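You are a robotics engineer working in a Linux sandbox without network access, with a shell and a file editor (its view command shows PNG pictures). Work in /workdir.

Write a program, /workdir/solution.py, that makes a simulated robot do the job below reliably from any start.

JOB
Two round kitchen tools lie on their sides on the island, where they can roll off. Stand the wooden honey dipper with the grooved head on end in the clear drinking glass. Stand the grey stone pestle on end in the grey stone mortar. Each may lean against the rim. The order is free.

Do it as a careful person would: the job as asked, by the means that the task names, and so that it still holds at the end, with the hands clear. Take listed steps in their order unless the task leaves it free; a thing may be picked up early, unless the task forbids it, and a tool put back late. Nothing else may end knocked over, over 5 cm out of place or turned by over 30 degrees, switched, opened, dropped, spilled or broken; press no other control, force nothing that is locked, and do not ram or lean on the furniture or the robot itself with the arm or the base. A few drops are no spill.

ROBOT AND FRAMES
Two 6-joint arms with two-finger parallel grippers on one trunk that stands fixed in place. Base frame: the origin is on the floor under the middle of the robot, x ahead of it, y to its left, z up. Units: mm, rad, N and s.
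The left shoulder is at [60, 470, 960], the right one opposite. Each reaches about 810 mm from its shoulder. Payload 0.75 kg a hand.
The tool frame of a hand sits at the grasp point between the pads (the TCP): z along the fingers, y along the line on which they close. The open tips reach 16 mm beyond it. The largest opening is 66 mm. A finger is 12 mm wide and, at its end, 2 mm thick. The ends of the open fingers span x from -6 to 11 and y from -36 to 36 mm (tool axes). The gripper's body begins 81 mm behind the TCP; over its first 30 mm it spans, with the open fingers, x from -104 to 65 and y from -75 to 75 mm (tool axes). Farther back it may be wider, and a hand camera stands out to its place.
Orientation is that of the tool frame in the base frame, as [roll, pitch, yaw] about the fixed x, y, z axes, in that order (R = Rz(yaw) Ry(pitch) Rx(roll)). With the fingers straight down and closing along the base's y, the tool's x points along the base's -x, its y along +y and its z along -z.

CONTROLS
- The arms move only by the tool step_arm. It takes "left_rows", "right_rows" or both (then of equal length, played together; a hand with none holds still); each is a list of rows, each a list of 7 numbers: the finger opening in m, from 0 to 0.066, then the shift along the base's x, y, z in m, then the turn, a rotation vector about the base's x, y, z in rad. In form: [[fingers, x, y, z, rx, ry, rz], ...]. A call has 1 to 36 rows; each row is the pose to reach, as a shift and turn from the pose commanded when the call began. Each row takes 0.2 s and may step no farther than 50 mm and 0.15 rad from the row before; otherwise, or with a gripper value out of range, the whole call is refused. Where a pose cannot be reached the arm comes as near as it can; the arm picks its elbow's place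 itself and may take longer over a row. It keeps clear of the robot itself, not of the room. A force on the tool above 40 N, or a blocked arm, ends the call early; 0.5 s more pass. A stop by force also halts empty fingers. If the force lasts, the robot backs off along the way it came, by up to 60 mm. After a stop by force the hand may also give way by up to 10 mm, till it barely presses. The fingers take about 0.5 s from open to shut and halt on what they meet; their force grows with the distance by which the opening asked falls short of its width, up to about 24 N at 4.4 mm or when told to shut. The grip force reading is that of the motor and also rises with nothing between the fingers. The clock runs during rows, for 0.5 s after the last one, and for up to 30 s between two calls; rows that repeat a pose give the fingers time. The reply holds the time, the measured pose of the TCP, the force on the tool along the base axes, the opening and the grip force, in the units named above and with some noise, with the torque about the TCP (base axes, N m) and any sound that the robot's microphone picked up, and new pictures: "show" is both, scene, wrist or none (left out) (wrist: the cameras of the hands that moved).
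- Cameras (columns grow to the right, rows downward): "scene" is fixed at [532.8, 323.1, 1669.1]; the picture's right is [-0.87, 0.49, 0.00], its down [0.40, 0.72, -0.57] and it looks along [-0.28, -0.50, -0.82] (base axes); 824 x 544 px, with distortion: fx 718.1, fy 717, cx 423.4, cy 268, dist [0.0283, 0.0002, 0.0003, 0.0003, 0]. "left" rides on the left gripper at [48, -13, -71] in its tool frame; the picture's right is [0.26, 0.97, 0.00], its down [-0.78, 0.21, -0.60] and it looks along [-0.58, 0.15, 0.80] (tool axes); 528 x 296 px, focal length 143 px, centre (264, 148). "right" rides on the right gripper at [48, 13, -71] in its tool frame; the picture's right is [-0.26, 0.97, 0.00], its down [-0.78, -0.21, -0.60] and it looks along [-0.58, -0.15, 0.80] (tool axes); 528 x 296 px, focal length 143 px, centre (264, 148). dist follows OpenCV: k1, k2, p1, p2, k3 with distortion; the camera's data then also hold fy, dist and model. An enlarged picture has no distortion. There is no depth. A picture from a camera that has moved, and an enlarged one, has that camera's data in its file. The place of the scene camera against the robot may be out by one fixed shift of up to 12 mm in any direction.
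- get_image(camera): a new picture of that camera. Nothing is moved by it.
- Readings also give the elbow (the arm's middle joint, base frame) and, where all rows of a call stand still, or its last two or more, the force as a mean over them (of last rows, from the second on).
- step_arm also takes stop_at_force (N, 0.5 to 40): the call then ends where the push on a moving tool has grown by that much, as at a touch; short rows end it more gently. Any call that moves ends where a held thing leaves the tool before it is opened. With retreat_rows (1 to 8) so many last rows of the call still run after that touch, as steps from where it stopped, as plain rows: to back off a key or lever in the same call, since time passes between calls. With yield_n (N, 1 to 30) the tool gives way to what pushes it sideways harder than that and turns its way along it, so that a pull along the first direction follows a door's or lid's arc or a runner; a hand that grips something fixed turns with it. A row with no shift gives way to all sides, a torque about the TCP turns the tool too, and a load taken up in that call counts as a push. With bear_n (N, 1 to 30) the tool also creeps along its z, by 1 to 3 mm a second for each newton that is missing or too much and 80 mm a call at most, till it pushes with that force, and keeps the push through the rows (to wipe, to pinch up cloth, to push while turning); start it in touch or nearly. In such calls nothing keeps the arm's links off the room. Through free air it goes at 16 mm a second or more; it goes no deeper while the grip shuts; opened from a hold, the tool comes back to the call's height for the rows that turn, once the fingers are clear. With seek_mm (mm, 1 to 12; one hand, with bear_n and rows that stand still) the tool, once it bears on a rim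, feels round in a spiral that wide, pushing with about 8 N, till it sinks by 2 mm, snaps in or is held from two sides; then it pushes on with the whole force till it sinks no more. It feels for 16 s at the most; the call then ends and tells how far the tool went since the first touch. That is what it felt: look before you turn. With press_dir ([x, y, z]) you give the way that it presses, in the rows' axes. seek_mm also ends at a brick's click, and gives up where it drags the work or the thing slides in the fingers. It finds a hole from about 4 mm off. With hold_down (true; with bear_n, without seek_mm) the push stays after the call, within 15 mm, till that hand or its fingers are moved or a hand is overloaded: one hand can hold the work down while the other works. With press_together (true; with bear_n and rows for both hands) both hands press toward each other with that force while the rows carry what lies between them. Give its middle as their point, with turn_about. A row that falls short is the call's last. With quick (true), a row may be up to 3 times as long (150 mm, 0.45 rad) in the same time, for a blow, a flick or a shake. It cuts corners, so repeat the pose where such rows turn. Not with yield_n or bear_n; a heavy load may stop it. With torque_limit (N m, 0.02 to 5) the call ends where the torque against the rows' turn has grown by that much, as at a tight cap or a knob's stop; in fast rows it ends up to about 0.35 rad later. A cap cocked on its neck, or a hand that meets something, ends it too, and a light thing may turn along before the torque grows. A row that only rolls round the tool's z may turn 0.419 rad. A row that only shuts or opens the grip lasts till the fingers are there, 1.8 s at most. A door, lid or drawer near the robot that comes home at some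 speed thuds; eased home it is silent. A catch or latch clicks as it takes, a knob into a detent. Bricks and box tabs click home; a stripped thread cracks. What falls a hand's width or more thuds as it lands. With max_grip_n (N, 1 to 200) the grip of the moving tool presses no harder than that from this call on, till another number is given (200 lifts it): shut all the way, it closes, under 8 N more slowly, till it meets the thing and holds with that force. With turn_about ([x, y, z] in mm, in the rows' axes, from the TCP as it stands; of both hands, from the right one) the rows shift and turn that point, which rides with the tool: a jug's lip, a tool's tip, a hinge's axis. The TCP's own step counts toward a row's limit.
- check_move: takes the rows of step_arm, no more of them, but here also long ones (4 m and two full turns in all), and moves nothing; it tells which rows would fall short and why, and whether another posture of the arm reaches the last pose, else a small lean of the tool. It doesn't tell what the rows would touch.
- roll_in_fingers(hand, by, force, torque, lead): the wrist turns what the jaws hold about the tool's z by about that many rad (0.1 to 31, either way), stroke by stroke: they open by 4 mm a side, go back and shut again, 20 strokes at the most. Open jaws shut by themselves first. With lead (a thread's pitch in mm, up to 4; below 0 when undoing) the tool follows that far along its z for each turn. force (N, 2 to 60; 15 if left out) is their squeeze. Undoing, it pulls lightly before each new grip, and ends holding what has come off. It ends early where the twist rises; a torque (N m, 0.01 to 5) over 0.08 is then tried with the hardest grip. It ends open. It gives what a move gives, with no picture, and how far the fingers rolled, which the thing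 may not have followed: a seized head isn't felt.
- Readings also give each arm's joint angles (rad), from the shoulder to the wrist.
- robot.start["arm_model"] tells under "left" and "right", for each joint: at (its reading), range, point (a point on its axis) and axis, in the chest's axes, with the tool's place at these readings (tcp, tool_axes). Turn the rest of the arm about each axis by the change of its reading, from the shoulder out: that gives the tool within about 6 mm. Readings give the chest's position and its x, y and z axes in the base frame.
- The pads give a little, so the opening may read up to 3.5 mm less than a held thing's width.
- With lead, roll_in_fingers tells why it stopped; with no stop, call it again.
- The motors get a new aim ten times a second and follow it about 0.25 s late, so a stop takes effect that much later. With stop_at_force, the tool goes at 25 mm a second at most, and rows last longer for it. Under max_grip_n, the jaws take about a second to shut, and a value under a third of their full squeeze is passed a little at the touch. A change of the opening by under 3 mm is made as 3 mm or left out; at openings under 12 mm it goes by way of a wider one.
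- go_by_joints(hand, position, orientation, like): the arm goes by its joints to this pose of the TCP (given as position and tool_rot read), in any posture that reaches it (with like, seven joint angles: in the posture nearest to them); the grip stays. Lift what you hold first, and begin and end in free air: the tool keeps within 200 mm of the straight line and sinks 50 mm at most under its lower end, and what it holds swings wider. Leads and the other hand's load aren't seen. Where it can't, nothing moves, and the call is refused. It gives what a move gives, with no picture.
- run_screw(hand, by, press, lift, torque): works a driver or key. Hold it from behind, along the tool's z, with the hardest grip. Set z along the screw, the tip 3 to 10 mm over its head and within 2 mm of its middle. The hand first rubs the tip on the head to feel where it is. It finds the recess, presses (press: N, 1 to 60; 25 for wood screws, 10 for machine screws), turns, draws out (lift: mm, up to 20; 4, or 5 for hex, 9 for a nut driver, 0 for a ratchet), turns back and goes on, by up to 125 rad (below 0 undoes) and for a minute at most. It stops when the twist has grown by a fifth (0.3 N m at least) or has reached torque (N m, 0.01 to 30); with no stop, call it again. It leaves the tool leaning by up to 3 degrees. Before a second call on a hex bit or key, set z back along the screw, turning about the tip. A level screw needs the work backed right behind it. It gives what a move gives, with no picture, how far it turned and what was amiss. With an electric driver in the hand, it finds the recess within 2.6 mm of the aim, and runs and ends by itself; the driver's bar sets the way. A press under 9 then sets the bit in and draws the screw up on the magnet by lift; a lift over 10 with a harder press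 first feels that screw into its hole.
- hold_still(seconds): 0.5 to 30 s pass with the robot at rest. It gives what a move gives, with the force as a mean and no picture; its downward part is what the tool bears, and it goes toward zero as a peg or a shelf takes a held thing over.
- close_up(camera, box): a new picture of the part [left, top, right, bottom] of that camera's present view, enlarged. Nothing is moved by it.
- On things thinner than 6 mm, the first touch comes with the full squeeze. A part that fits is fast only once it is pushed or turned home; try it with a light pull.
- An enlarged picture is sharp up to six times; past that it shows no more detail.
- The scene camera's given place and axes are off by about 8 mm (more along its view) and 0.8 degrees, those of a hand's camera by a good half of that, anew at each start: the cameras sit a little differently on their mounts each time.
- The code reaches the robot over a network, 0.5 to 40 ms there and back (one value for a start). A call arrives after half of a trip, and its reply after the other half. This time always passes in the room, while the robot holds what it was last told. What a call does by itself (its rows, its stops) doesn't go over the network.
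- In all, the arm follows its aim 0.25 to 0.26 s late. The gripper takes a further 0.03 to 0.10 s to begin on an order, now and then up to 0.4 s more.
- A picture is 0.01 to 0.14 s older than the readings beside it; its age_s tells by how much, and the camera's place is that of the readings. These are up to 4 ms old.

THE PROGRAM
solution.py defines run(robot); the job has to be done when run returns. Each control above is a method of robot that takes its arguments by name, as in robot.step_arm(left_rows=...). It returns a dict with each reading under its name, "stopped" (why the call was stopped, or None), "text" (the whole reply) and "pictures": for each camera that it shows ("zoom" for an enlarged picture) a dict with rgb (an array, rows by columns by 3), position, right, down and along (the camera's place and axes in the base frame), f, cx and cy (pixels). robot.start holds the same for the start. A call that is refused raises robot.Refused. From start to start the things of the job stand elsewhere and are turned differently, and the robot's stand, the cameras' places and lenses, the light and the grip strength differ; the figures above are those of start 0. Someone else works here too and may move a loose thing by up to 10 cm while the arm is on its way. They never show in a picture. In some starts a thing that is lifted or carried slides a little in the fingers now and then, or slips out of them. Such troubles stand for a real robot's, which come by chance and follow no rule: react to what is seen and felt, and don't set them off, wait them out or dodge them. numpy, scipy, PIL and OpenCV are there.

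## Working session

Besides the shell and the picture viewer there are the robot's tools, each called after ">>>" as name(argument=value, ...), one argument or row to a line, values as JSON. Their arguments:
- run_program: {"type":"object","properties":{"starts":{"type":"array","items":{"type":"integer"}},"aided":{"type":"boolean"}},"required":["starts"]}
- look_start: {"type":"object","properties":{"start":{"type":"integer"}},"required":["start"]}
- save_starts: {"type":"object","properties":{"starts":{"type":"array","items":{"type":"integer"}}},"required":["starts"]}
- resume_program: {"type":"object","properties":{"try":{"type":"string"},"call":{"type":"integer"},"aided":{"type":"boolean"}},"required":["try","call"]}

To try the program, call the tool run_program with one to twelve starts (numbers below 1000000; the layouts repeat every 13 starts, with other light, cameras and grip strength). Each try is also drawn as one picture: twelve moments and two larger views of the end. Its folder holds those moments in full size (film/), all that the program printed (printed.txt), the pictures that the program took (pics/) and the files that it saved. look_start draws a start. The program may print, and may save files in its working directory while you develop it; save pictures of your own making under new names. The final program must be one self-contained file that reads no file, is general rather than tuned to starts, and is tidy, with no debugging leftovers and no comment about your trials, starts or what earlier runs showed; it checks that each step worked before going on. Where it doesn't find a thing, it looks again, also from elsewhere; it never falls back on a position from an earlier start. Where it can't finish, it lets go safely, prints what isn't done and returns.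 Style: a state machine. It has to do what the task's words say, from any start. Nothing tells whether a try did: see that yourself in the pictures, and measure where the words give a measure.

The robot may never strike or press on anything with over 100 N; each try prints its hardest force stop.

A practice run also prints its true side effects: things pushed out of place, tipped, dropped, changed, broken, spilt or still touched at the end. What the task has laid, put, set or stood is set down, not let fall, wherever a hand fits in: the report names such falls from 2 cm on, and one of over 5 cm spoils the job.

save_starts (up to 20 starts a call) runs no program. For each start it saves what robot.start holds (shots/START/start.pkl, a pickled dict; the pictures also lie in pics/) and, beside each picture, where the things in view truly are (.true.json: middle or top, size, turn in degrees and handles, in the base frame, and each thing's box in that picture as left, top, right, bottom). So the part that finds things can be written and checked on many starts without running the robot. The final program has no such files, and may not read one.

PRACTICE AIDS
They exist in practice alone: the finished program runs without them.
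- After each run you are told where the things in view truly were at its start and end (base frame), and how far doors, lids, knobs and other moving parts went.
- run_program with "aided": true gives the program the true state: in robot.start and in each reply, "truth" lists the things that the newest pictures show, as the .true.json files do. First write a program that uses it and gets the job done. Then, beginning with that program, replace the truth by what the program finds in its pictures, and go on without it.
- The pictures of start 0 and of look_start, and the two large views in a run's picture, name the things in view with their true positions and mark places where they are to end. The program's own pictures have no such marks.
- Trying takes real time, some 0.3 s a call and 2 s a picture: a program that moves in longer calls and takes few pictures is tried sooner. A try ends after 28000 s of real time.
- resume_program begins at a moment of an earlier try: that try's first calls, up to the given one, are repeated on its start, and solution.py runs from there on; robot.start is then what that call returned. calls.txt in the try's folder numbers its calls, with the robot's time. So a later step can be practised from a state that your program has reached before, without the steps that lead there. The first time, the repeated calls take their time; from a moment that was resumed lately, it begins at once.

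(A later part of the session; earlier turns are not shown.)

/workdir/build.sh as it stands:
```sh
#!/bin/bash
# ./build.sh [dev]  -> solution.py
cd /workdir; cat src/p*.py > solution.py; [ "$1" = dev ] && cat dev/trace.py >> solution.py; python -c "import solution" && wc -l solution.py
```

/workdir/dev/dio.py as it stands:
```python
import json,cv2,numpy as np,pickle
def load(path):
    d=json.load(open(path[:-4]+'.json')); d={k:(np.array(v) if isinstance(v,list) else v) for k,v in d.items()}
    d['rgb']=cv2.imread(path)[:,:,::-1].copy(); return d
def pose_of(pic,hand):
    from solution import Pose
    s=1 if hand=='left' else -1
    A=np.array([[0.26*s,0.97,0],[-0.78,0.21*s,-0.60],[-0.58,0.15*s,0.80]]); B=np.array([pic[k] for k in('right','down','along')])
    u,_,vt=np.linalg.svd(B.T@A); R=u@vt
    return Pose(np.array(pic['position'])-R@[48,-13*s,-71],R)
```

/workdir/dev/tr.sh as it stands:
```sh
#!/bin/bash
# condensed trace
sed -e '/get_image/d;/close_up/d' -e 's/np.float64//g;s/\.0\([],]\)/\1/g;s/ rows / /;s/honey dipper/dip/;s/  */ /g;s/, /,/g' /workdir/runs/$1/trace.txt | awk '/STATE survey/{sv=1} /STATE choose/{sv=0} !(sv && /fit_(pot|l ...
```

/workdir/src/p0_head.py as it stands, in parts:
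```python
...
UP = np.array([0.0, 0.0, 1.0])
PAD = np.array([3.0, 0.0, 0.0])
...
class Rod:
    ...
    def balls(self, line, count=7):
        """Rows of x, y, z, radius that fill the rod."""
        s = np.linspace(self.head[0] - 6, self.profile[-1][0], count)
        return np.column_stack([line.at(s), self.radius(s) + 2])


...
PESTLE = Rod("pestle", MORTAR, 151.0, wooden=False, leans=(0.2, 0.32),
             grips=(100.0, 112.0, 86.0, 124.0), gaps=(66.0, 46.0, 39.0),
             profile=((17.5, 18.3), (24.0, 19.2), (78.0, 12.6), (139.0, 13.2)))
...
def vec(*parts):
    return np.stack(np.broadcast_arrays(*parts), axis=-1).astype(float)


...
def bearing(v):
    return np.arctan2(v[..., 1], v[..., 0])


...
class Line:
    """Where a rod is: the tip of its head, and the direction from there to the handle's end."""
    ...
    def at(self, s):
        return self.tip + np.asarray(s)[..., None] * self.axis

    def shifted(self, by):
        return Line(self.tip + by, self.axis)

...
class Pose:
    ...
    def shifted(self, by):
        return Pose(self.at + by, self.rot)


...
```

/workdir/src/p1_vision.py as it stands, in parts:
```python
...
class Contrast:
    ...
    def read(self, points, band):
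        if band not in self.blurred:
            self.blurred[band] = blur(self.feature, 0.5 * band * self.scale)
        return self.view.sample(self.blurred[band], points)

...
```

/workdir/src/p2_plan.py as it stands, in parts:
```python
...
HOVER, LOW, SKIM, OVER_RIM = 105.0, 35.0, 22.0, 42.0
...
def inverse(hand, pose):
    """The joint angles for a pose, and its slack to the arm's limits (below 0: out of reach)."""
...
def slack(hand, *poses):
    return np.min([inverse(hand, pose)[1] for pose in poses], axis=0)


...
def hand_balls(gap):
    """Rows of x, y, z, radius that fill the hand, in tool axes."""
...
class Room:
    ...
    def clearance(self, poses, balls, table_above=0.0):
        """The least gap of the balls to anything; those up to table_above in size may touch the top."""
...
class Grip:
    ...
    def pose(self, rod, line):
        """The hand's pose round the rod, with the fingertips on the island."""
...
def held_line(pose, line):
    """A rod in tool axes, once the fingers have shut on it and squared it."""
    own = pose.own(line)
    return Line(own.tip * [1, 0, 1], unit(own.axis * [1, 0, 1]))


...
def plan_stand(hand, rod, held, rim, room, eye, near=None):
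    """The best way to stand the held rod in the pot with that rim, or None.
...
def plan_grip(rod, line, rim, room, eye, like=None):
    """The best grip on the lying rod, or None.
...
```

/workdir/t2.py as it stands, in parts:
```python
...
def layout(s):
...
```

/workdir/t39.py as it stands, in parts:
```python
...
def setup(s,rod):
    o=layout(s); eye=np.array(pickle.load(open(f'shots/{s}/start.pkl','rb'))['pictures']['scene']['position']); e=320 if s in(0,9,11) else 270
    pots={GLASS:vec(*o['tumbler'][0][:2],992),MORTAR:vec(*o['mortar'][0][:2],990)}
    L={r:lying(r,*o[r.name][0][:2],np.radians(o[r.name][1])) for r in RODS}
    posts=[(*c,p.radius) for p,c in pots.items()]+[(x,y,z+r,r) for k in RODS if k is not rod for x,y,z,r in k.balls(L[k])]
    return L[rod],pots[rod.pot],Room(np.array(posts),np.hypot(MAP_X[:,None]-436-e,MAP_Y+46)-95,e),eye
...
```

```bash
cd /workdir && cat > t44.py <<'E'
exec(open('t39.py').read().split("if __name__")[0])
l,rim,room,eye=setup(4,PESTLE); g=plan_grip(PESTLE,l,rim,room,eye); p=g.pose(PESTLE,l); held=held_line(p,l)
print(layout(4)); print(p.at.round(),np.degrees(bearing(-l.axis)))
for d in((0,0),(20,0),(40,0),(80,0),(80,-60),(80,60),(80,-120)):
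    low=p.shifted(vec(*d,SKIM)); top=low.shifted(UP*(HOVER-SKIM))
    print(d,inverse('right',low)[0].round(2),inverse('right',low)[1].round(2),inverse('right',top)[0].round(2),inverse('right',top)[1].round(2),room.clearance(low,hand_balls(30),np.inf).round(),room.clearance(low,PESTLE.balls(held),np.inf).round())
E
python t44.py
```

```text
{'honey dipper': ([352.0, -10.0, 912.0], -57.0), 'pestle': ([334.0, -329.0, 919.0], -113.0), 'mortar': ([515.0, -195.0, 945.0], -67.0), 'tumbler': ([514.0, 79.0, 946.0], -12.0)}
[ 345. -303.  915.] -113.0
(0, 0) [ 0.67  0.26  1.72 -0.23  1.6  -0.45] 1.2 [ 0.67  0.19  1.55 -0.24  1.85 -0.51] 0.7 26.0 94.0
(20, 0) [ 0.64  0.31  1.65 -0.24  1.62 -0.49] 1.16 [ 0.64  0.24  1.47 -0.26  1.86 -0.55] 0.67 7.0 76.0
(40, 0) [ 0.61  0.36  1.57 -0.26  1.64 -0.52] 1.12 [ 0.61  0.3   1.39 -0.27  1.88 -0.58] 0.64 -12.0 59.0
(80, 0) [ 0.56  0.47  1.4  -0.28  1.69 -0.58] 1.02 [ 0.56  0.42  1.2  -0.3   1.93 -0.65] 0.54 -14.0 28.0
(80, -60) [ 0.45  0.38  1.55 -0.32  1.6  -0.67] 1.19 [ 0.45  0.31  1.37 -0.33  1.84 -0.75] 0.72 -14.0 76.0
(80, 60) [ 0.66  0.59  1.19 -0.24  1.8  -0.51] 0.73 [ 0.66  0.56  0.96 -0.26  2.05 -0.58] 0.3 -24.0 -2.0
(80, -120) [ 0.32  0.31  1.66 -0.37  1.53 -0.76] 1.35 [ 0.32  0.23  1.48 -0.37  1.76 -0.86] 0.88 16.0 130.0
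```

```bash
cd /workdir && ./build.sh dev; cat dev/sum.py
```

```text
1611 solution.py
import sys,glob,pickle,numpy as np,re
for run in sorted(sum([glob.glob(f'/workdir/runs/{a}*') for a in sys.argv[1:]],[])):
    T=open(run+'/trace.txt').read().split('\n'); st=''; out=[]; z=None
    for l in T:
        w=l.split()
        if l.startswith('STATE'):
            st=w[1]; rod=w[2][:3]
            if st=='straddle': out.append('|'+rod)
            if st=='search': out.append('SEARCH')
            if st=='release': out.append('rel' + ('(touch)' if touched else '(free)'))
            touched=False
        elif 'fit_held' in l or 'fit_hanging' in l:
            m=re.search(r'lean (\d+) s (\d+) z0 (\S+) tilt (\S+) sup (\S+) err (.*)',l); e=m[6].replace('.0','').replace(' ','')
            if 'fit_hanging' in l: out.append(f'L{m[1]}{e}')
            elif st=='lift': out.append(f's{m[2]}t{m[4]}/{m[5]}')
        elif 'lateral' in l: out.append(f'lat{float(w[1])+float(w[3]):.0f}/{w[5][1:]}')
        elif w[:1]==['felt']: out.append(f'f{float(w[1]):.0f}')
        elif 'TRUE' in l: out.append(f'<o{w[3]},{w[5]} z{w[7]} l{w[9]}>')
        elif 'sounded' in l: out.append('S'+l[10:].replace('.0','').replace(' ',''))
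        elif '!!' in l: out.append('!'+st)
        elif ' 1 rows' in l and st=='set_down': touched=True
        if 'SHORT' in l: out.append('SHORT')
    print(run.split('start')[1],' '.join(out))
```

>>> run_program(
  starts=[120,126,128,131,129,122,123,124,125,127,130,121],
  aided=true,
)

```text
start 120: the program ran to its end; ended at 212 s after 143 calls; force stops 0; side effects: none; picture: runs/036_start120/film.png
truly, at the start (base frame, mm): honey dipper middle [390.0, -23.0, 912.0], turned 75.0 degrees; tumbler top [508.0, 120.0, 912.0], turned 24.0 degrees; pestle middle [332.0, -272.0, 919.0], turned -32.0 degrees; mortar middle [521.0, -172.0, 945.0], turned 58.0 degrees; tumbler middle [508.0, 120.0, 946.0], turned 24.0 degrees; piece of bread middle [649.0, -55.0, 980.0]; piece of bread middle [664.0, -92.0, 971.0]; piece of bread middle [649.0, -41.0, 950.0]; piece of bread middle [655.0, -16.0, 950.0]; piece of bread middle [664.0, -24.0, 974.0]; piece of bread middle [673.0, -75.0, 968.0]; parsley sprig middle [562.0, -478.0, 909.0], turned 94.0 degrees; piece of bread middle [684.0, -104.0, 956.0]; piece of bread middle [687.0, -49.0, 981.0]; piece of bread middle [691.0, 8.0, 977.0]; parsley sprig middle [612.0, -435.0, 909.0], turned 86.0 degrees
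truly, at the end (base frame, mm): honey dipper middle [484.0, 105.0, 975.0], turned 38.0 degrees; tumbler top [508.0, 120.0, 912.0], turned 24.0 degrees; pestle middle [551.0, -150.0, 994.0], turned -136.0 degrees; parsley sprig middle [562.0, -478.0, 909.0], turned 94.0 degrees; parsley sprig middle [612.0, -435.0, 909.0], turned 86.0 degrees
aim: the pestle is not under the hand
The pestle stands in the mortar.
The honey dipper stands in the glass.
{'pes': 28, 'hon': 23} cpu 29

start 126: the program ran to its end; ended at 237 s after 170 calls; force stops 0; side effects: none; picture: runs/036_start126/film.png
truly, at the start (base frame, mm): honey dipper middle [406.0, -46.0, 912.0], turned -124.0 degrees; tumbler top [542.0, 172.0, 912.0], turned 173.0 degrees; pestle middle [409.0, -324.0, 919.0], turned -15.0 degrees; mortar top [556.0, -72.0, 924.0], turned -152.0 degrees; mortar middle [556.0, -72.0, 945.0], turned -152.0 degrees; tumbler middle [542.0, 172.0, 946.0], turned 173.0 degrees; piece of bread middle [699.0, -55.0, 980.0]; piece of bread middle [714.0, -92.0, 971.0]; piece of bread middle [709.0, -85.0, 953.0]; piece of bread middle [699.0, -41.0, 950.0]; piece of bread middle [723.0, -75.0, 968.0]; piece of bread middle [714.0, -24.0, 974.0]; piece of bread middle [705.0, -16.0, 950.0]; piece of bread middle [734.0, -104.0, 956.0]
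truly, at the end (base frame, mm): honey dipper middle [554.0, 187.0, 975.0], turned -122.0 degrees; tumbler top [542.0, 172.0, 912.0], turned 174.0 degrees; pestle middle [533.0, -106.0, 995.0], turned 58.0 degrees; mortar top [556.0, -72.0, 924.0], turned -152.0 degrees; parsley sprig middle [612.0, -478.0, 909.0], turned 94.0 degrees
The pestle stands in the mortar.
The honey dipper stands in the glass.
{'pes': 23, 'hon': 28} cpu 31

start 128: the program ran to its end; ended at 189 s after 132 calls; force stops 0; side effects: none; picture: runs/036_start128/film.png
truly, at the start (base frame, mm): honey dipper middle [368.0, -36.0, 912.0], turned -57.0 degrees; tumbler top [509.0, -59.0, 912.0], turned 88.0 degrees; pestle middle [504.0, -203.0, 919.0], turned -173.0 degrees; mortar top [547.0, -323.0, 924.0], turned 101.0 degrees; mortar middle [547.0, -323.0, 945.0], turned 101.0 degrees; tumbler middle [509.0, -59.0, 946.0], turned 88.0 degrees
truly, at the end (base frame, mm): honey dipper middle [497.0, -22.0, 978.0], turned -70.0 degrees; tumbler top [508.0, -52.0, 912.0], turned 85.0 degrees; pestle middle [583.0, -322.0, 997.0], turned 179.0 degrees; mortar top [547.0, -323.0, 924.0], turned 102.0 degrees; mortar middle [547.0, -323.0, 945.0], turned 102.0 degrees; parsley sprig middle [612.0, -478.0, 909.0], turned 94.0 degrees
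The pestle stands in the mortar.
The honey dipper stands in the glass.
{'pes': 22, 'hon': 17} cpu 30

start 131: the program ran to its end; ended at 187 s after 132 calls; force stops 2, the hardest at 40 N; side effects: none; picture: runs/036_start131/film.png
truly, at the start (base frame, mm): honey dipper middle [312.0, 85.0, 912.0], turned -65.0 degrees; tumbler top [465.0, 162.0, 912.0], turned -35.0 degrees; pestle middle [316.0, -134.0, 919.0], turned 82.0 degrees; mortar top [514.0, -23.0, 924.0], turned -30.0 degrees; tumbler middle [465.0, 162.0, 946.0], turned -35.0 degrees; mortar middle [514.0, -23.0, 945.0], turned -30.0 degrees; piece of bread middle [649.0, -5.0, 980.0]; piece of bread middle [664.0, -42.0, 971.0]; piece of bread middle [649.0, 9.0, 950.0]; piece of bread middle [655.0, 34.0, 950.0]; piece of bread middle [659.0, -35.0, 953.0]; piece of bread middle [664.0, 26.0, 974.0]; piece of bread middle [673.0, -25.0, 968.0]; piece of bread middle [691.0, 58.0, 977.0]; piece of bread middle [684.0, -54.0, 956.0]; piece of bread middle [683.0, 51.0, 956.0]
truly, at the end (base frame, mm): honey dipper middle [482.0, 144.0, 980.0], turned 126.0 degrees; tumbler top [465.0, 162.0, 912.0], turned -35.0 degrees; pestle middle [486.0, -53.0, 995.0], turned 37.0 degrees; mortar top [514.0, -23.0, 924.0], turned -30.0 degrees; parsley sprig middle [562.0, -428.0, 909.0], turned 94.0 degrees; tumbler middle [465.0, 162.0, 946.0], turned -35.0 degrees
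lower: stopped in row 3 (right hand): the force on the tool passed its limit at 40 N (the readings are from after the stop); the commanded pose is now the measured one
back_off: stopped in row 3 (right hand): the force on the tool passed its limit at 40 N (the readings are from after the stop); the commanded pose is now the measured one
The pestle stands in the mortar.
The honey dipper stands in the glass.
{'pes': 24, 'hon': 18} cpu 26

start 129: the program ran to its end; ended at 200 s after 133 calls; force stops 0; side effects: none; picture: runs/036_start129/film.png
truly, at the start (base frame, mm): honey dipper middle [400.0, 25.0, 912.0], turned -20.0 degrees; tumbler top [484.0, 202.0, 912.0], turned 40.0 degrees; pestle middle [327.0, -296.0, 919.0], turned 58.0 degrees; mortar top [529.0, -254.0, 924.0], turned -25.0 degrees; mortar middle [529.0, -254.0, 945.0], turned -25.0 degrees; tumbler middle [484.0, 202.0, 946.0], turned 40.0 degrees; piece of bread middle [649.0, -74.0, 961.0]; piece of bread middle [649.0, -56.0, 980.0]; parsley sprig middle [562.0, -478.0, 909.0], turned 94.0 degrees; piece of bread middle [664.0, -92.0, 971.0]; piece of bread middle [664.0, -24.0, 974.0]; piece of bread middle [673.0, -75.0, 968.0]; parsley sprig middle [612.0, -435.0, 909.0], turned 86.0 degrees; piece of bread middle [684.0, -104.0, 956.0]; piece of bread middle [691.0, 8.0, 977.0]; piece of bread middle [683.0, 1.0, 956.0]
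truly, at the end (base frame, mm): honey dipper middle [494.0, 181.0, 977.0], turned 118.0 degrees; pestle middle [506.0, -286.0, 998.0], turned 49.0 degrees; mortar top [529.0, -254.0, 924.0], turned -25.0 degrees; parsley sprig middle [562.0, -478.0, 909.0], turned 94.0 degrees; mortar middle [529.0, -254.0, 945.0], turned -25.0 degrees; tumbler middle [484.0, 202.0, 946.0], turned 40.0 degrees; parsley sprig middle [612.0, -435.0, 909.0], turned 86.0 degrees
aim: the pestle is not under the hand
The pestle stands in the mortar.
The honey dipper stands in the glass.
{'pes': 20, 'hon': 22} cpu 30

start 122: the program ran to its end; ended at 237 s after 154 calls; force stops 0; side effects: none; picture: runs/036_start122/film.png
truly, at the start (base frame, mm): honey dipper middle [385.0, -18.0, 912.0], turned -40.0 degrees; tumbler top [414.0, 127.0, 912.0], turned -53.0 degrees; pestle middle [379.0, -175.0, 919.0], turned 64.0 degrees; mortar top [526.0, -177.0, 924.0], turned 5.0 degrees; tumbler middle [414.0, 127.0, 946.0], turned -53.0 degrees; mortar middle [526.0, -177.0, 945.0], turned 5.0 degrees; parsley sprig middle [562.0, -478.0, 909.0], turned 94.0 degrees; parsley sprig middle [612.0, -435.0, 909.0], turned 86.0 degrees; piece of bread middle [649.0, -55.0, 980.0]; piece of bread middle [664.0, -24.0, 974.0]; piece of bread middle [702.0, -95.0, 968.0]; piece of bread middle [687.0, -49.0, 981.0]; piece of bread middle [716.0, -80.0, 982.0]; piece of bread middle [691.0, 8.0, 977.0]
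truly, at the end (base frame, mm): honey dipper middle [437.0, 125.0, 977.0], turned 180.0 degrees; tumbler top [414.0, 127.0, 912.0], turned -53.0 degrees; pestle middle [542.0, -140.0, 996.0], turned -114.0 degrees; parsley sprig middle [562.0, -478.0, 909.0], turned 94.0 degrees; tumbler middle [414.0, 127.0, 946.0], turned -53.0 degrees; parsley sprig middle [612.0, -435.0, 909.0], turned 86.0 degrees; mortar middle [526.0, -177.0, 945.0], turned 5.0 degrees
The pestle stands in the mortar.
The honey dipper stands in the glass.
{'pes': 35, 'hon': 23} cpu 34

start 123: the program ran to its end; ended at 204 s after 146 calls; force stops 0; side effects: none; picture: runs/036_start123/film.png
truly, at the start (base frame, mm): honey dipper middle [322.0, 40.0, 912.0], turned -114.0 degrees; tumbler top [460.0, 131.0, 912.0], turned 162.0 degrees; pestle middle [320.0, -180.0, 919.0], turned 69.0 degrees; mortar top [500.0, -223.0, 924.0], turned 72.0 degrees; tumbler middle [460.0, 131.0, 946.0], turned 162.0 degrees; mortar middle [500.0, -223.0, 945.0], turned 72.0 degrees; piece of bread middle [649.0, -5.0, 980.0]; parsley sprig middle [612.0, -385.0, 909.0], turned 86.0 degrees; piece of bread middle [664.0, 26.0, 974.0]; piece of bread middle [691.0, 58.0, 977.0]; piece of bread middle [687.0, 1.0, 981.0]; piece of bread middle [702.0, -45.0, 968.0]
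truly, at the end (base frame, mm): honey dipper middle [479.0, 114.0, 980.0], turned 129.0 degrees; pestle middle [532.0, -210.0, 994.0], turned -150.0 degrees; mortar middle [500.0, -223.0, 945.0], turned 72.0 degrees; parsley sprig middle [562.0, -428.0, 909.0], turned 94.0 degrees; parsley sprig middle [612.0, -385.0, 909.0], turned 86.0 degrees; tumbler middle [460.0, 131.0, 946.0], turned 162.0 degrees
The pestle stands in the mortar.
The honey dipper stands in the glass.
{'pes': 47, 'hon': 17} cpu 32

start 124: the program ran to its end; ended at 168 s after 118 calls; force stops 0; side effects: none; picture: runs/036_start124/film.png
truly, at the start (base frame, mm): honey dipper middle [334.0, 138.0, 912.0], turned 30.0 degrees; pestle middle [364.0, -210.0, 919.0], turned 54.0 degrees; mortar top [511.0, -9.0, 924.0], turned -95.0 degrees; mortar middle [511.0, -9.0, 945.0], turned -95.0 degrees; tumbler middle [528.0, 190.0, 946.0], turned -35.0 degrees; piece of bread middle [649.0, -6.0, 980.0]; piece of bread middle [664.0, -42.0, 971.0]; piece of bread middle [659.0, -35.0, 953.0]; piece of bread middle [649.0, 9.0, 950.0]; piece of bread middle [673.0, -25.0, 968.0]; piece of bread middle [664.0, 26.0, 974.0]; piece of bread middle [655.0, 34.0, 950.0]; piece of bread middle [684.0, -54.0, 956.0]; piece of bread middle [687.0, 1.0, 981.0]; piece of bread middle [694.0, -7.0, 964.0]; piece of bread middle [702.0, -45.0, 968.0]
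truly, at the end (base frame, mm): honey dipper middle [544.0, 176.0, 976.0], turned 139.0 degrees; pestle middle [527.0, 20.0, 992.0], turned -131.0 degrees; parsley sprig middle [562.0, -428.0, 909.0], turned 94.0 degrees; tumbler middle [528.0, 190.0, 946.0], turned -35.0 degrees
The pestle stands in the mortar.
The honey dipper stands in the glass.
{'pes': 36, 'hon': 25} cpu 21

start 125: the program ran to its end; ended at 279 s after 189 calls; force stops 0; side effects: none; picture: runs/036_start125/film.png
truly, at the start (base frame, mm): honey dipper middle [357.0, 44.0, 912.0], turned 113.0 degrees; tumbler top [456.0, 203.0, 912.0], turned -49.0 degrees; pestle middle [347.0, -105.0, 919.0], turned 19.0 degrees; mortar top [460.0, -262.0, 924.0], turned 160.0 degrees; tumbler middle [456.0, 203.0, 946.0], turned -49.0 degrees; mortar middle [460.0, -262.0, 945.0], turned 160.0 degrees; piece of bread middle [649.0, -5.0, 980.0]; piece of bread middle [649.0, -24.0, 961.0]; piece of bread middle [664.0, 26.0, 974.0]; piece of bread middle [655.0, -3.0, 961.0]; piece of bread middle [664.0, -42.0, 971.0]; piece of bread middle [673.0, -25.0, 968.0]; piece of bread middle [691.0, 58.0, 977.0]; piece of bread middle [683.0, 51.0, 956.0]; piece of bread middle [687.0, 1.0, 981.0]; parsley sprig middle [562.0, -428.0, 909.0], turned 94.0 degrees
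truly, at the end (base frame, mm): honey dipper middle [484.0, 193.0, 979.0], turned 168.0 degrees; tumbler top [456.0, 203.0, 912.0], turned -50.0 degrees; pestle middle [495.0, -274.0, 997.0], turned 155.0 degrees; mortar middle [461.0, -262.0, 945.0], turned 160.0 degrees; parsley sprig middle [562.0, -428.0, 909.0], turned 94.0 degrees; tumbler middle [456.0, 203.0, 946.0], turned -50.0 degrees; parsley sprig middle [612.0, -385.0, 909.0], turned 86.0 degrees
The pestle stands in the mortar.
The honey dipper stands in the glass.
{'pes': 24, 'hon': 15} cpu 46

start 127: the program ran to its end; ended at 194 s after 138 calls; force stops 0; side effects: none; picture: runs/036_start127/film.png
truly, at the start (base frame, mm): honey dipper middle [346.0, 98.0, 912.0], turned -172.0 degrees; tumbler top [465.0, -30.0, 912.0], turned -82.0 degrees; pestle middle [344.0, -273.0, 919.0], turned 113.0 degrees; mortar top [498.0, -226.0, 924.0], turned 152.0 degrees; mortar middle [498.0, -226.0, 945.0], turned 152.0 degrees; tumbler middle [465.0, -30.0, 946.0], turned -82.0 degrees; parsley sprig middle [562.0, -478.0, 909.0], turned 94.0 degrees; parsley sprig middle [612.0, -435.0, 909.0], turned 86.0 degrees; piece of bread middle [649.0, -74.0, 961.0]; piece of bread middle [664.0, -92.0, 971.0]; piece of bread middle [649.0, -55.0, 980.0]; piece of bread middle [655.0, -53.0, 961.0]; piece of bread middle [673.0, -75.0, 968.0]; piece of bread middle [684.0, -104.0, 956.0]; piece of bread middle [682.0, -90.0, 939.0]; piece of bread middle [664.0, -24.0, 974.0]
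truly, at the end (base frame, mm): honey dipper middle [473.0, -60.0, 979.0], turned 112.0 degrees; tumbler top [465.0, -30.0, 912.0], turned -82.0 degrees; pestle middle [482.0, -258.0, 998.0], turned 58.0 degrees; mortar top [498.0, -226.0, 924.0], turned 152.0 degrees; parsley sprig middle [562.0, -478.0, 909.0], turned 94.0 degrees; mortar middle [498.0, -226.0, 945.0], turned 152.0 degrees; parsley sprig middle [612.0, -435.0, 909.0], turned 86.0 degrees
aim: the honey dipper is not under the hand
The pestle stands in the mortar.
The honey dipper stands in the glass.
{'pes': 17, 'hon': 15} cpu 33

start 130: the program ran to its end; ended at 208 s after 143 calls; force stops 0; side effects: none; picture: runs/036_start130/film.png
truly, at the start (base frame, mm): honey dipper middle [346.0, 33.0, 912.0], turned 94.0 degrees; tumbler top [529.0, 34.0, 912.0], turned -7.0 degrees; pestle middle [391.0, -225.0, 919.0], turned 57.0 degrees; mortar top [535.0, -214.0, 924.0], turned -172.0 degrees; mortar middle [535.0, -214.0, 945.0], turned -172.0 degrees; tumbler middle [529.0, 34.0, 946.0], turned -7.0 degrees; parsley sprig middle [612.0, -478.0, 909.0], turned 94.0 degrees; parsley sprig middle [662.0, -435.0, 909.0], turned 86.0 degrees; piece of bread middle [699.0, -74.0, 961.0]; piece of bread middle [699.0, -55.0, 980.0]; piece of bread middle [714.0, -92.0, 971.0]; piece of bread middle [709.0, -85.0, 953.0]
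truly, at the end (base frame, mm): honey dipper middle [502.0, 24.0, 975.0], turned 24.0 degrees; tumbler top [529.0, 34.0, 912.0], turned -7.0 degrees; pestle middle [561.0, -189.0, 996.0], turned -127.0 degrees; mortar middle [535.0, -214.0, 945.0], turned -172.0 degrees; parsley sprig middle [612.0, -478.0, 909.0], turned 94.0 degrees
The pestle stands in the mortar.
The honey dipper stands in the glass.
{'pes': 39, 'hon': 23} cpu 37

start 121: the program ran to its end; ended at 198 s after 139 calls; force stops 0; side effects: none; picture: runs/036_start121/film.png
truly, at the start (base frame, mm): honey dipper middle [352.0, -10.0, 912.0], turned -57.0 degrees; tumbler top [514.0, 79.0, 912.0], turned -12.0 degrees; pestle middle [334.0, -329.0, 919.0], turned -113.0 degrees; mortar top [515.0, -195.0, 924.0], turned -67.0 degrees; mortar middle [515.0, -195.0, 945.0], turned -67.0 degrees; piece of bread middle [649.0, -105.0, 980.0]; piece of bread middle [649.0, -124.0, 961.0]; piece of bread middle [664.0, -142.0, 971.0]
truly, at the end (base frame, mm): honey dipper middle [531.0, 63.0, 977.0], turned 132.0 degrees; tumbler top [514.0, 79.0, 912.0], turned -12.0 degrees; pestle middle [552.0, -190.0, 996.0], turned -180.0 degrees; mortar top [516.0, -195.0, 924.0], turned -66.0 degrees; parsley sprig middle [562.0, -528.0, 909.0], turned 94.0 degrees; mortar middle [516.0, -195.0, 945.0], turned -66.0 degrees; parsley sprig middle [612.0, -485.0, 909.0], turned 86.0 degrees
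aim: the pestle is not under the hand
The pestle stands in the mortar.
The honey dipper stands in the glass.
{'pes': 39, 'hon': 21} cpu 28
```

```bash
cd /workdir && rm -rf /tmp/src_036; cp -r src /tmp/src_036; python dev/sum.py 036; dev/tr.sh 036_start131 | awk '/STATE draw_out pes/{p=1} /STATE sound/{if(p)exit} p'
```

```text
120 !aim |pes lat1/.92 f-1 s105t42/0.94 L22[-4,10,3] L12[-3,10,2] L14[-5,7,3] S[-1,-4,-3] <o35,-5 z15.6 l3> rel(touch) <o33,-5 z14.6 l4> |hon lat0/.93 f5 s127t23/0.93 L9[2,9,4] L20[0,6,1] L17[-6,-3,-4] S[3,5,7] rel(touch)
121 !aim |pes lat-0/.94 f2 s100t26/0.94 L13[6,5,2] L14[7,4,2] S[-1,-0,-1] <o14,4 z20.9 l23> rel(touch) <o14,5 z20.9 l23> |hon lat-1/.93 f2 s126t14/0.92 L24[0,-1,-0] L18[-0,-2,-0] L18[1,-2,1] S[-1,1,-1] rel(touch)
122 |pes lat2/.93 f-2 s104t32/0.93 L19[-9,-5,-2] L12[-10,-7,-4] L12[-9,-6,-3] S[1,2,4] <o20,0 z20.5 l22> rel(touch) <o20,0 z20.5 l22> |hon lat-2/.92 f-2 s124t16/0.9 L22[4,3,-1] L22[6,4,-1] S[0,0,1] rel(touch)
123 |pes lat-1/.94 f-3 s106t44/0.86 L6[-5,-2,-4] L6[-3,-1,-3] S[2,1,3] <o8,-4 z21.0 l28> rel(touch) <o8,-5 z21.0 l28> |hon lat1/.92 f-1 s125t16/0.91 L19[-1,3,-4] L16[-3,3,-5] S[3,-2,4] rel(touch)
124 |pes lat-0/.93 f3 s106t26/0.93 L2[-1,1,6] L12[-2,1,4] L14[-2,2,8] S[-9,-12,-19] <o10,6 z38.5 l35> rel(free) <o2,7 z21.5 l33> |hon lat-0/.92 f-0 s125t16/0.89 L23[-3,-5,4] L23[-3,-4,4] S[-1,-1,-3] rel(touch)
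125 |pes lat-0/.93 f1 s101t26/0.93 L19[-1,-4,2] L12[3,-6,6] L11[-1,-3,0] S[0,-0,0] <o17,3 z20.8 l20> rel(touch) <o17,3 z20.8 l20> |hon lat1/.93 f-1 s102t-12/0.91 |hon lat1/.92 f-1 s107t-12/0.9 L14[-3,5,0] L15[-1,2,1] S[0,-0,0] rel(touch)
126 |pes lat1/.91 f-4 s106t27/0.91 L9[-7,-3,6] L8[-8,-6,5] S[-1,-2,-4] <o18,-1 z20.7 l25> rel(touch) <o18,-1 z20.7 l25> |hon lat-2/.92 lat-2/.92 lat-1/.92 f-5 s121t6/0.92 L19[-2,5,-1] L19[-2,5,1] S[-1,-0,-3] rel(touch)
127 |pes lat-2/.94 f4 s118t87/0.92 L23[13,2,11] L17[8,-2,16] L16[9,-3,16] S[-6,3,-19] <o27,5 z22.2 l9> rel(touch) <o25,3 z19.5 l11> !aim |hon lat1/.92 f0 s121t6/0.9 L16[-7,0,-2] L15[-8,1,-5] S[3,-3,7] rel(touch)
128 |pes lat-3/.95 f1 s97t-10/0.92 L14[3,10,-8] L12[-1,2,-9] L12[0,-2,-7] S[1,-0,4] <o20,1 z25.2 l18> rel(touch) <o19,2 z20.2 l18> |hon lat0/.93 f-3 s129t23/0.93 L17[-2,2,-3] L17[-1,1,-3] S[1,-1,3] rel(touch)
129 !aim |pes lat3/.94 f5 s114t87/0.82 L12[-1,1,4] L10[3,1,7] L19[-9,1,8] S[-6,2,-10] <o27,-6 z20.2 l9> rel(touch) <o35,4 z18.6 l4> |hon lat-2/.93 f1 s126t15/0.93 L21[-4,-2,2] L24[-3,-1,4] S[-3,3,-5] rel(touch)
130 |pes lat2/.93 f5 s107t30/0.93 L24[9,-0,4] L12[8,-0,5] L12[8,-0,5] S[-2,-2,-4] <o15,-6 z20.5 l22> rel(touch) <o15,-6 z20.5 l22> |hon lat1/.92 f6 s124t24/0.92 L22[8,0,1] L22[5,-0,-3] S[3,1,6] rel(touch)
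131 |pes lat-0/.93 f4 s105t67/0.81 L19[11,9,10] !lower !back_off L27[10,9,11] L19[11,9,11] L16[9,7,11] S[-1,-5,-10] <o19,8 z21.5 l22> rel(touch) <o18,7 z20.3 l24> |hon lat-0/.92 f2 s126t14/0.92 L25[4,-3,1] L18[5,-2,1] L18[4,-2,2] S[-1,-1,-4] rel(touch)
STATE draw_out pestle bias [15,11,0]
 25 t 38.1 r 3 [0,2,2,28] -> [312.9,-166.3,928.4] F [1.3,1.3,-13.3] op 26.2 
 26 t 41.1 r 12 [0,101,-80,2] -> [413.5,-243.2,944.4] F [-16.8,-4.9,-4.3] op 26.2 
STATE lift pestle bias [15,11,0]
 27 t 43.2 r 8 [0,-1,-3,97] -> [416.9,-246,1023] F [1.3,1.3,-13.3] op 26.0 
 fit 9 fit_held pestle [416,-222,1005] yaw 89 lean 51 s 105 z0 1 tilt 67 sup 0.81 err [-1,-4,3]
STATE carry pestle bias [15,11,0]
 29 t 51.6 r 36 [0,76,159,116] -> [492.3,-87.6,1150.4] F [-17.6,-14.7,-14.1] op 26.0 
 30 t 54.9 r 14 [0,11,54,-26] -> [504.1,-32.8,1126.9] F [-4.5,-4.4,-0.5] op 26.0 
STATE line_up pestle bias [15,11,0]
 fit 10 fit_held pestle [504,-33,1103] yaw 55 lean 10 s 97 z0 -1 tilt 64 sup 0.73 err [-2,-3,9]
 fit 11 fit_pot mortar [521,-22,990] sup 0.73 err [7,1]
 hangoff [9,10,0] 11.0
 fit 12 fit_hanging pestle [517,-21,1104] yaw 42 lean 19 s 102 z0 3 tilt 73 sup 0.95 err [11,9,10]
STATE lower pestle bias [15,11,0]
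 33 t 57.7 r 3 [0,-10,-18,-2] -> [505.2,-35.7,1088.3] F [-23,-22,-16.6] op 26.0 ); the commanded pose is now the measured one 
 resid [9,9,-19]
 !! Setback('stopped in row 3 (right hand): the force on the tool passed its limit at 40 N (the readings are from after the stop); the comma
STATE recover pestle bias [15,11,0]
STATE back_off pestle bias [15,11,0]
 34 t 58.8 r 4 [0,-24,-23,39] -> [499.1,-40.9,1082.7] F [-23.8,-20.3,-17.6] op 26.0 ); the commanded pose is now the measured one 
 !! Setback('stopped in row 3 (right hand): the force on the tool passed its limit at 40 N (the readings are from after the stop); the comma
STATE recover pestle bias [15,11,0]
STATE back_off pestle bias [15,11,0]
 35 t 60.4 r 5 [0,-24,-23,44] -> [482.6,-56.5,1103.1] F [26.3,23.1,9.5] op 26.0 
STATE carry pestle bias [15,11,0]
 36 t 63.5 r 13 [0,26,26,4] -> [503.8,-37.6,1133.3] F [0.7,-1,2.9] op 26.0 
STATE line_up pestle bias [15,11,0]
 fit 13 fit_held pestle [507,-35,1111] yaw 43 lean 22 s 97 z0 -1 tilt 67 sup 0.79 err [-2,-3,9]
 fit 14 fit_pot mortar [521,-22,990] sup 0.7 err [7,1]
 hangoff [10,11,0] 12.0
 fit 15 fit_hanging pestle [519,-23,1112] yaw 37 lean 27 s 103 z0 4 tilt 72 sup 0.94 err [10,9,11]
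 39 t 67.2 r 7 [0,-7,-7,-0] -> [496.9,-44.3,1128.3] F [-15.8,-15.8,-13.9] op 26.0 
 fit 16 fit_held pestle [495,-42,1107] yaw 60 lean 14 s 96 z0 -1 tilt 67 sup 0.8 err [-2,-2,11]
 fit 17 fit_pot mortar [521,-22,990] sup 0.69 err [7,1]
 hangoff [11,11,0] 12.0
 fit 18 fit_hanging pestle [508,-31,1107] yaw 45 lean 19 s 100 z0 4 tilt 72 sup 0.94 err [11,9,11]
STATE lower pestle bias [15,11,0]
 42 t 70.0 r 3 [0,-1,-9,-5] -> [499,-47.1,1098.7] F [26.3,25.9,10.6] op 26.0 
 resid [1,0,-7]
 43 t 71.5 r 5 [0,-0,1,-26] -> [497.6,-48.3,1073.2] F [24,23.5,6.2] op 26.0 
 resid [-1,-2,1]
 44 t 73.1 r 5 [0,1,2,-25] -> [498.6,-47.5,1049.4] F [23.5,21.6,4.2] op 26.0 
 resid [-0,-1,1]
 fit 19 fit_held pestle [494,-48,1030] yaw 71 lean 9 s 93 z0 -2 tilt 63 sup 0.69 err [-4,-5,13]
 fit 20 fit_pot mortar [521,-22,990] sup 0.8 err [7,1]
 hangoff [9,10,0] 10.0
 fit 21 fit_hanging pestle [507,-36,1028] yaw 43 lean 16 s 99 z0 3 tilt 71 sup 0.94 err [9,7,11]
```

```bash
cd /workdir && dev/tr.sh 036_start124 | awk '/STATE draw_out pes/{p=1} /STATE survey/{if(p)exit} p'; dev/tr.sh 036_start127 | awk '/STATE grasp pes/{p=1} /STATE survey/{if(p)exit} p'
```

```text
STATE draw_out pestle bias [-10,-18,0]
 27 t 40.0 r 3 [0,3,2,27] -> [340.3,-234.1,927.8] F [2.3,2.9,-13.7] op 26.2 
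 28 t 41.9 r 7 [0,62,-0,-0] -> [400.6,-233.5,938.7] F [-11.5,-4.6,-3.9] op 26.2 
STATE lift pestle bias [-10,-18,0]
 29 t 44.2 r 9 [0,-1,-1,100] -> [405.5,-232.6,1023.1] F [1.2,2.2,-12.3] op 26.2 
 fit 9 fit_held pestle [425,-205,1027] yaw 53 lean 91 s 106 z0 -2 tilt 26 sup 0.93 err [-1,3,4]
STATE carry pestle bias [-10,-18,0]
 31 t 52.3 r 36 [0,101,143,95] -> [509.7,-90.5,1125.8] F [-12.2,-13.5,-7.9] op 26.2 
 32 t 56.0 r 16 [0,-13,78,1] -> [496.4,-12.2,1126.3] F [-9.2,-12.4,-5.2] op 26.2 
STATE line_up pestle bias [-10,-18,0]
 fit 10 fit_held pestle [495,-12,1096] yaw -169 lean 1 s 103 z0 0 tilt 20 sup 0.92 err [-6,3,6]
 fit 11 fit_pot mortar [504,-12,990] sup 0.78 err [-7,-3]
 hangoff [4,-3,0] 4.0
 fit 12 fit_hanging pestle [500,-14,1096] yaw 51 lean 2 s 103 z0 2 tilt 23 sup 0.95 err [-1,1,6]
 35 t 60.0 r 11 [0,18,12,11] -> [513.7,1.6,1136.1] F [-19.3,-18.6,-14.5] op 26.2 
 fit 13 fit_held pestle [506,-6,1104] yaw -133 lean 13 s 106 z0 -3 tilt 22 sup 0.92 err [-5,-0,4]
 fit 14 fit_pot mortar [505,-12,990] sup 0.8 err [-6,-3]
 hangoff [3,1,0] 1.0
 fit 15 fit_hanging pestle [509,-5,1104] yaw -137 lean 12 s 106 z0 0 tilt 22 sup 0.93 err [-2,1,4]
STATE lower pestle bias [-10,-18,0]
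 38 t 62.4 r 3 [0,3,0,-22] -> [518.4,1.9,1114.2] F [5.5,7.1,3.7] op 26.2 
 resid [1,-0,-4]
 39 t 63.9 r 5 [0,-4,-3,-8] -> [519.5,3,1083.9] F [19.3,18.5,2.6] op 26.2 
 resid [2,1,-0]
 40 t 65.2 r 4 [0,-1,-1,-24] -> [517.1,1.6,1056.3] F [21,20,0.2] op 26.2 
 resid [-1,-1,-4]
 fit 16 fit_held pestle [509,-6,1028] yaw -134 lean 16 s 103 z0 -2 tilt 19 sup 0.9 err [-5,0,8]
 fit 17 fit_pot mortar [504,-12,990] sup 0.78 err [-7,-3]
 hangoff [3,1,0] 1.0
 fit 18 fit_hanging pestle [512,-4,1028] yaw -137 lean 14 s 102 z0 0 tilt 21 sup 0.93 err [-2,2,8]
STATE sound pestle bias [-10,-18,0]
 43 t 67.6 r 3 [0,0,0,-5] -> [516.2,1.1,1053] F [19.1,19.6,0.2] op 26.2 
 44 t 68.7 r 3 [0,0,0,-5] -> [516,0.6,1048.5] F [18.9,18.8,0.3] op 26.2 
 45 t 69.8 r 3 [0,0,0,-5] -> [516,0.4,1047.4] F [17.7,17.1,0.3] op 26.2 
 46 t 70.5 r 1 [0,0,0,4] -> [515.7,0.4,1046.9] F [4.7,4,-9.6] op 26.2 
 47 t 71.9 r 4 [0,1,1,18] -> [516.4,0.4,1060.8] F [0.8,0.1,-11.9] op 26.2 
 sounded [-9,-12,-19]
STATE set_down pestle bias [-10,-18,0]
 48 t 74.6 r 11 [0,26,45,-26] -> [539.4,39.2,1064.1] F [-21.6,-23.9,-9.6] op 26.2 
 resid [-4,-1,6]
 49 t 75.7 r 3 [0,6,-1,-6] -> [542.4,41,1059.7] F [-21.2,-22.6,-7.1] op 26.2 
 resid [-1,1,1]
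 50 t 76.8 r 3 [0,-1,-1,-9] -> [543.2,41.9,1057] F [0.4,1.1,4.8] op 26.2 
 51 t 77.9 r 3 [0,-0,0,-5] -> [543,41.7,1047.7] F [6.5,7.4,7.2] op 26.2 
 52 t 79.0 r 3 [0,0,0,-5] -> [543.4,41.9,1042.5] F [6.8,7.1,6.6] op 26.2 
 53 t 80.1 r 3 [0,0,0,-5] -> [543.6,42,1037.4] F [5.9,7.2,5.6] op 26.0 
 TRUE before off 10 side 6 z 38.5 lean 35
STATE release pestle bias [-10,-18,0]
 55 t 81.5 r 3 [31,0,0,0] -> [543.4,42.2,1037.1] F [-0.1,1,1.8] op 31.0 
 56 t 82.4 r 2 [44,0,0,0] -> [543.5,42.1,1037] F [-0.2,-0.2,2] op 44.0 
 57 t 84.7 r 9 [44,-40,-42,74] -> [509.2,4.9,1095.1] F [18.6,18,2.7] op 44.0 
 TRUE after off 2 side 7 z 21.5 lean 33
STATE grasp pestle bias [10,17,0]
 30 t 45.0 r 2 [33,0,0,0] -> [357.9,-296,921.4] F [-3.6,-0.3,-4.9] op 33.0 
 31 t 46.5 r 4 [0,0,0,0] -> [357.9,-296.2,921.5] F [-1.9,-1.5,0.2] op 26.1 
STATE draw_out pestle bias [10,17,0]
 32 t 47.7 r 3 [0,0,-0,12] -> [355.8,-296.8,924.8] F [1.6,0.8,-13.3] op 26.1 
 33 t 51.0 r 14 [0,81,-120,6] -> [437.9,-414.2,943.5] F [-9.3,2.5,-0.5] op 26.1 
STATE lift pestle bias [10,17,0]
 34 t 53.1 r 8 [0,-2,-2,96] -> [439.7,-417.4,1022.8] F [2.6,0.7,-11.7] op 26.4 
 fit 16 fit_held pestle [432,-395,988] yaw 114 lean 32 s 118 z0 0 tilt 87 sup 0.92 err [5,2,10]
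STATE carry pestle bias [10,17,0]
 36 t 61.0 r 35 [0,39,181,120] -> [487.1,-232.7,1137.5] F [23.4,11.6,10.8] op 24.9 
STATE line_up pestle bias [10,17,0]
 fit 17 fit_held pestle [500,-220,1103] yaw 36 lean 28 s 114 z0 -0 tilt 81 sup 0.72 err [-8,2,12]
 fit 18 fit_pot mortar [504,-222,990] sup 0.84 err [6,4]
 hangoff [22,4,0] 22.0
 fit 19 fit_hanging pestle [521,-220,1102] yaw 24 lean 23 s 122 z0 -2 tilt 83 sup 0.93 err [13,2,11]
 39 t 69.4 r 31 [0,11,-2,3] -> [490.6,-235.7,1158] F [7.4,3.4,7.1] op 24.9 
 fit 20 fit_held pestle [493,-214,1120] yaw 88 lean 29 s 118 z0 1 tilt 79 sup 0.63 err [-7,16,14]
 fit 21 fit_pot mortar [505,-222,990] sup 0.81 err [7,4]
 hangoff [7,-5,0] 12.0
 fit 22 fit_hanging pestle [508,-232,1122] yaw 39 lean 17 s 115 z0 -2 tilt 79 sup 0.9 err [8,-2,16]
STATE lower pestle bias [10,17,0]
 42 t 72.2 r 4 [0,-23,-1,-24] -> [474.3,-236,1119.1] F [23.7,9.7,8.7] op 24.9 
 resid [-1,-0,-2]
 43 t 73.8 r 5 [0,2,0,-32] -> [473.3,-236.7,1087.1] F [21,8.8,5.4] op 24.9 
 resid [-3,-1,-0]
 44 t 75.1 r 4 [0,3,1,-24] -> [475.2,-236.4,1063.6] F [20.2,7.7,3.4] op 24.9 
 resid [-1,-1,0]
 fit 23 fit_held pestle [482,-222,1025] yaw 68 lean 19 s 117 z0 -0 tilt 88 sup 0.58 err [-2,9,13]
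 fit 24 fit_pot mortar [505,-222,990] sup 0.82 err [7,4]
 hangoff [10,-9,0] 17.0
 fit 25 fit_hanging pestle [493,-234,1028] yaw 59 lean 16 s 113 z0 -1 tilt 84 sup 0.82 err [9,-3,16]
STATE sound pestle bias [10,17,0]
 47 t 77.8 r 3 [0,0,0,-5] -> [475.6,-235.9,1059.7] F [19.6,6.7,3.3] op 24.9 
 48 t 79.0 r 3 [0,0,-0,-5] -> [474.7,-236.1,1053.5] F [18.2,7.9,2.3] op 24.9 
 49 t 80.1 r 3 [0,0,-0,-5] -> [474.4,-236.3,1051.1] F [18.7,7.7,5.2] op 24.9 
 50 t 81.2 r 3 [0,0,0,-5] -> [473.8,-236.3,1051] F [16.7,5.9,7.4] op 24.9 
 51 t 81.9 r 1 [0,0,0,8] -> [473,-236.5,1052.8] F [-3,-1.7,-10.9] op 24.9 
 52 t 83.2 r 4 [0,1,1,17] -> [474.2,-236.2,1072.1] F [-6.2,-3.4,-11.6] op 24.9 
 sounded [-6,3,-19]
STATE set_down pestle bias [10,17,0]
 53 t 85.2 r 7 [0,0,-30,-9] -> [475.1,-263.9,1059.7] F [19.5,7.2,2.7] op 24.9 
 resid [0,-0,-6]
 54 t 86.3 r 3 [0,0,0,-5] -> [475.5,-264.2,1055.5] F [18.8,7,3.3] op 24.9 
 55 t 87.4 r 3 [0,-0,-0,-5] -> [475.5,-264,1052.8] F [18.7,6.7,3.6] op 24.9 
 56 t 88.5 r 3 [0,0,0,-5] -> [475.1,-263.9,1050.8] F [18.6,7.7,4.6] op 24.9 
 57 t 89.6 r 3 [0,0,0,-5] -> [474.2,-264.3,1050.5] F [16.7,5.5,9.1] op 24.9 
 58 t 90.3 r 1 [0,0,0,8] -> [472.6,-264.7,1052.5] F [-4.2,0.2,-10.9] op 24.9 
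 TRUE before off 27 side 5 z 22.2 lean 9
STATE release pestle bias [10,17,0]
 60 t 91.7 r 3 [30,0,0,0] -> [472.7,-264.7,1052.9] F [6.8,2,-1.5] op 30.0 
 61 t 92.6 r 2 [43,0,0,0] -> [472.9,-265.4,1054.6] F [-3.2,-0.8,-7.8] op 42.9 
 62 t 94.9 r 9 [43,-7,-22,78] -> [469.7,-285.3,1132.7] F [-2.3,1.1,-8.9] op 42.9 
 TRUE after off 25 side 3 z 19.5 lean 11
```

```bash
cd /workdir && cat > t45.py <<'E'
exec(open('t39.py').read().split("if __name__")[0])
def hl(s,t):
    t=np.radians(t); a=vec(-np.cos(t),0,-np.sin(t)); return Line(PAD-a*s,a)
if __name__=='__main__':
  for L in range(13):
    l,rim,room,eye=setup(L,PESTLE); print(L,rim[:2],end=': ')
    for s,t in((102,28),(105,45),(105,67),(116,87)):
        st=plan_stand('right',PESTLE,hl(s,t),rim+vec(7,0,0),room,eye)
        print('None' if st is None else 'sl%.2f l%.2f m%.0f pitch%.0f |'%(slack('right',st.over),st.lean,st.merit,np.degrees(np.arccos(-st.over.rot[2,2]))),end=' ')
    print()
E
python t45.py
```

```text
0 [ 535. -214.]: sl0.97 l0.20 m29 pitch51 | sl0.82 l0.20 m29 pitch56 | sl0.48 l0.20 m27 pitch34 | sl0.25 l0.32 m16 pitch21 | 
1 [514. -23.]: sl0.39 l0.20 m28 pitch73 | sl0.54 l0.20 m28 pitch56 | sl0.20 l0.32 m4 pitch41 | None 
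2 [ 510. -115.]: sl0.93 l0.20 m29 pitch73 | sl0.87 l0.20 m30 pitch56 | sl0.39 l0.20 m23 pitch34 | None 
3 [ 521. -172.]: sl1.13 l0.20 m29 pitch73 | sl0.75 l0.20 m29 pitch56 | sl0.41 l0.20 m27 pitch34 | sl0.18 l0.32 m8 pitch21 | 
4 [ 515. -195.]: sl0.99 l0.20 m31 pitch51 | sl0.40 l0.20 m32 pitch34 | sl0.71 l0.20 m28 pitch34 | sl0.31 l0.32 m21 pitch21 | 
5 [ 526. -177.]: sl0.84 l0.20 m31 pitch51 | sl1.15 l0.20 m30 pitch56 | sl0.56 l0.20 m28 pitch34 | sl0.17 l0.32 m6 pitch21 | 
6 [ 500. -223.]: sl1.21 l0.20 m32 pitch51 | sl0.64 l0.20 m33 pitch34 | sl0.91 l0.20 m28 pitch34 | sl0.52 l0.32 m26 pitch21 | 
7 [511.  -9.]: sl0.63 l0.20 m30 pitch73 | sl0.48 l0.20 m30 pitch56 | sl0.14 l0.32 m-3 pitch41 | None 
8 [ 460. -262.]: sl1.32 l0.20 m31 pitch51 | sl1.01 l0.20 m32 pitch34 | sl0.32 l0.20 m29 pitch12 | sl0.59 l0.20 m33 pitch14 | 
9 [556. -72.]: sl0.62 l0.20 m28 pitch73 | sl0.55 l0.20 m28 pitch56 | sl0.21 l0.32 m5 pitch41 | None 
10 [ 498. -226.]: sl0.87 l0.20 m30 pitch51 | sl0.41 l0.20 m31 pitch34 | sl0.89 l0.20 m28 pitch34 | sl0.54 l0.32 m26 pitch21 | 
11 [ 547. -323.]: sl1.02 l0.20 m31 pitch51 | sl0.49 l0.20 m32 pitch34 | sl0.88 l0.20 m28 pitch34 | sl0.48 l0.32 m26 pitch21 | 
12 [ 529. -254.]: sl1.16 l0.20 m32 pitch51 | sl0.54 l0.20 m33 pitch34 | sl0.82 l0.20 m28 pitch34 | sl0.43 l0.32 m26 pitch21 | 
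```

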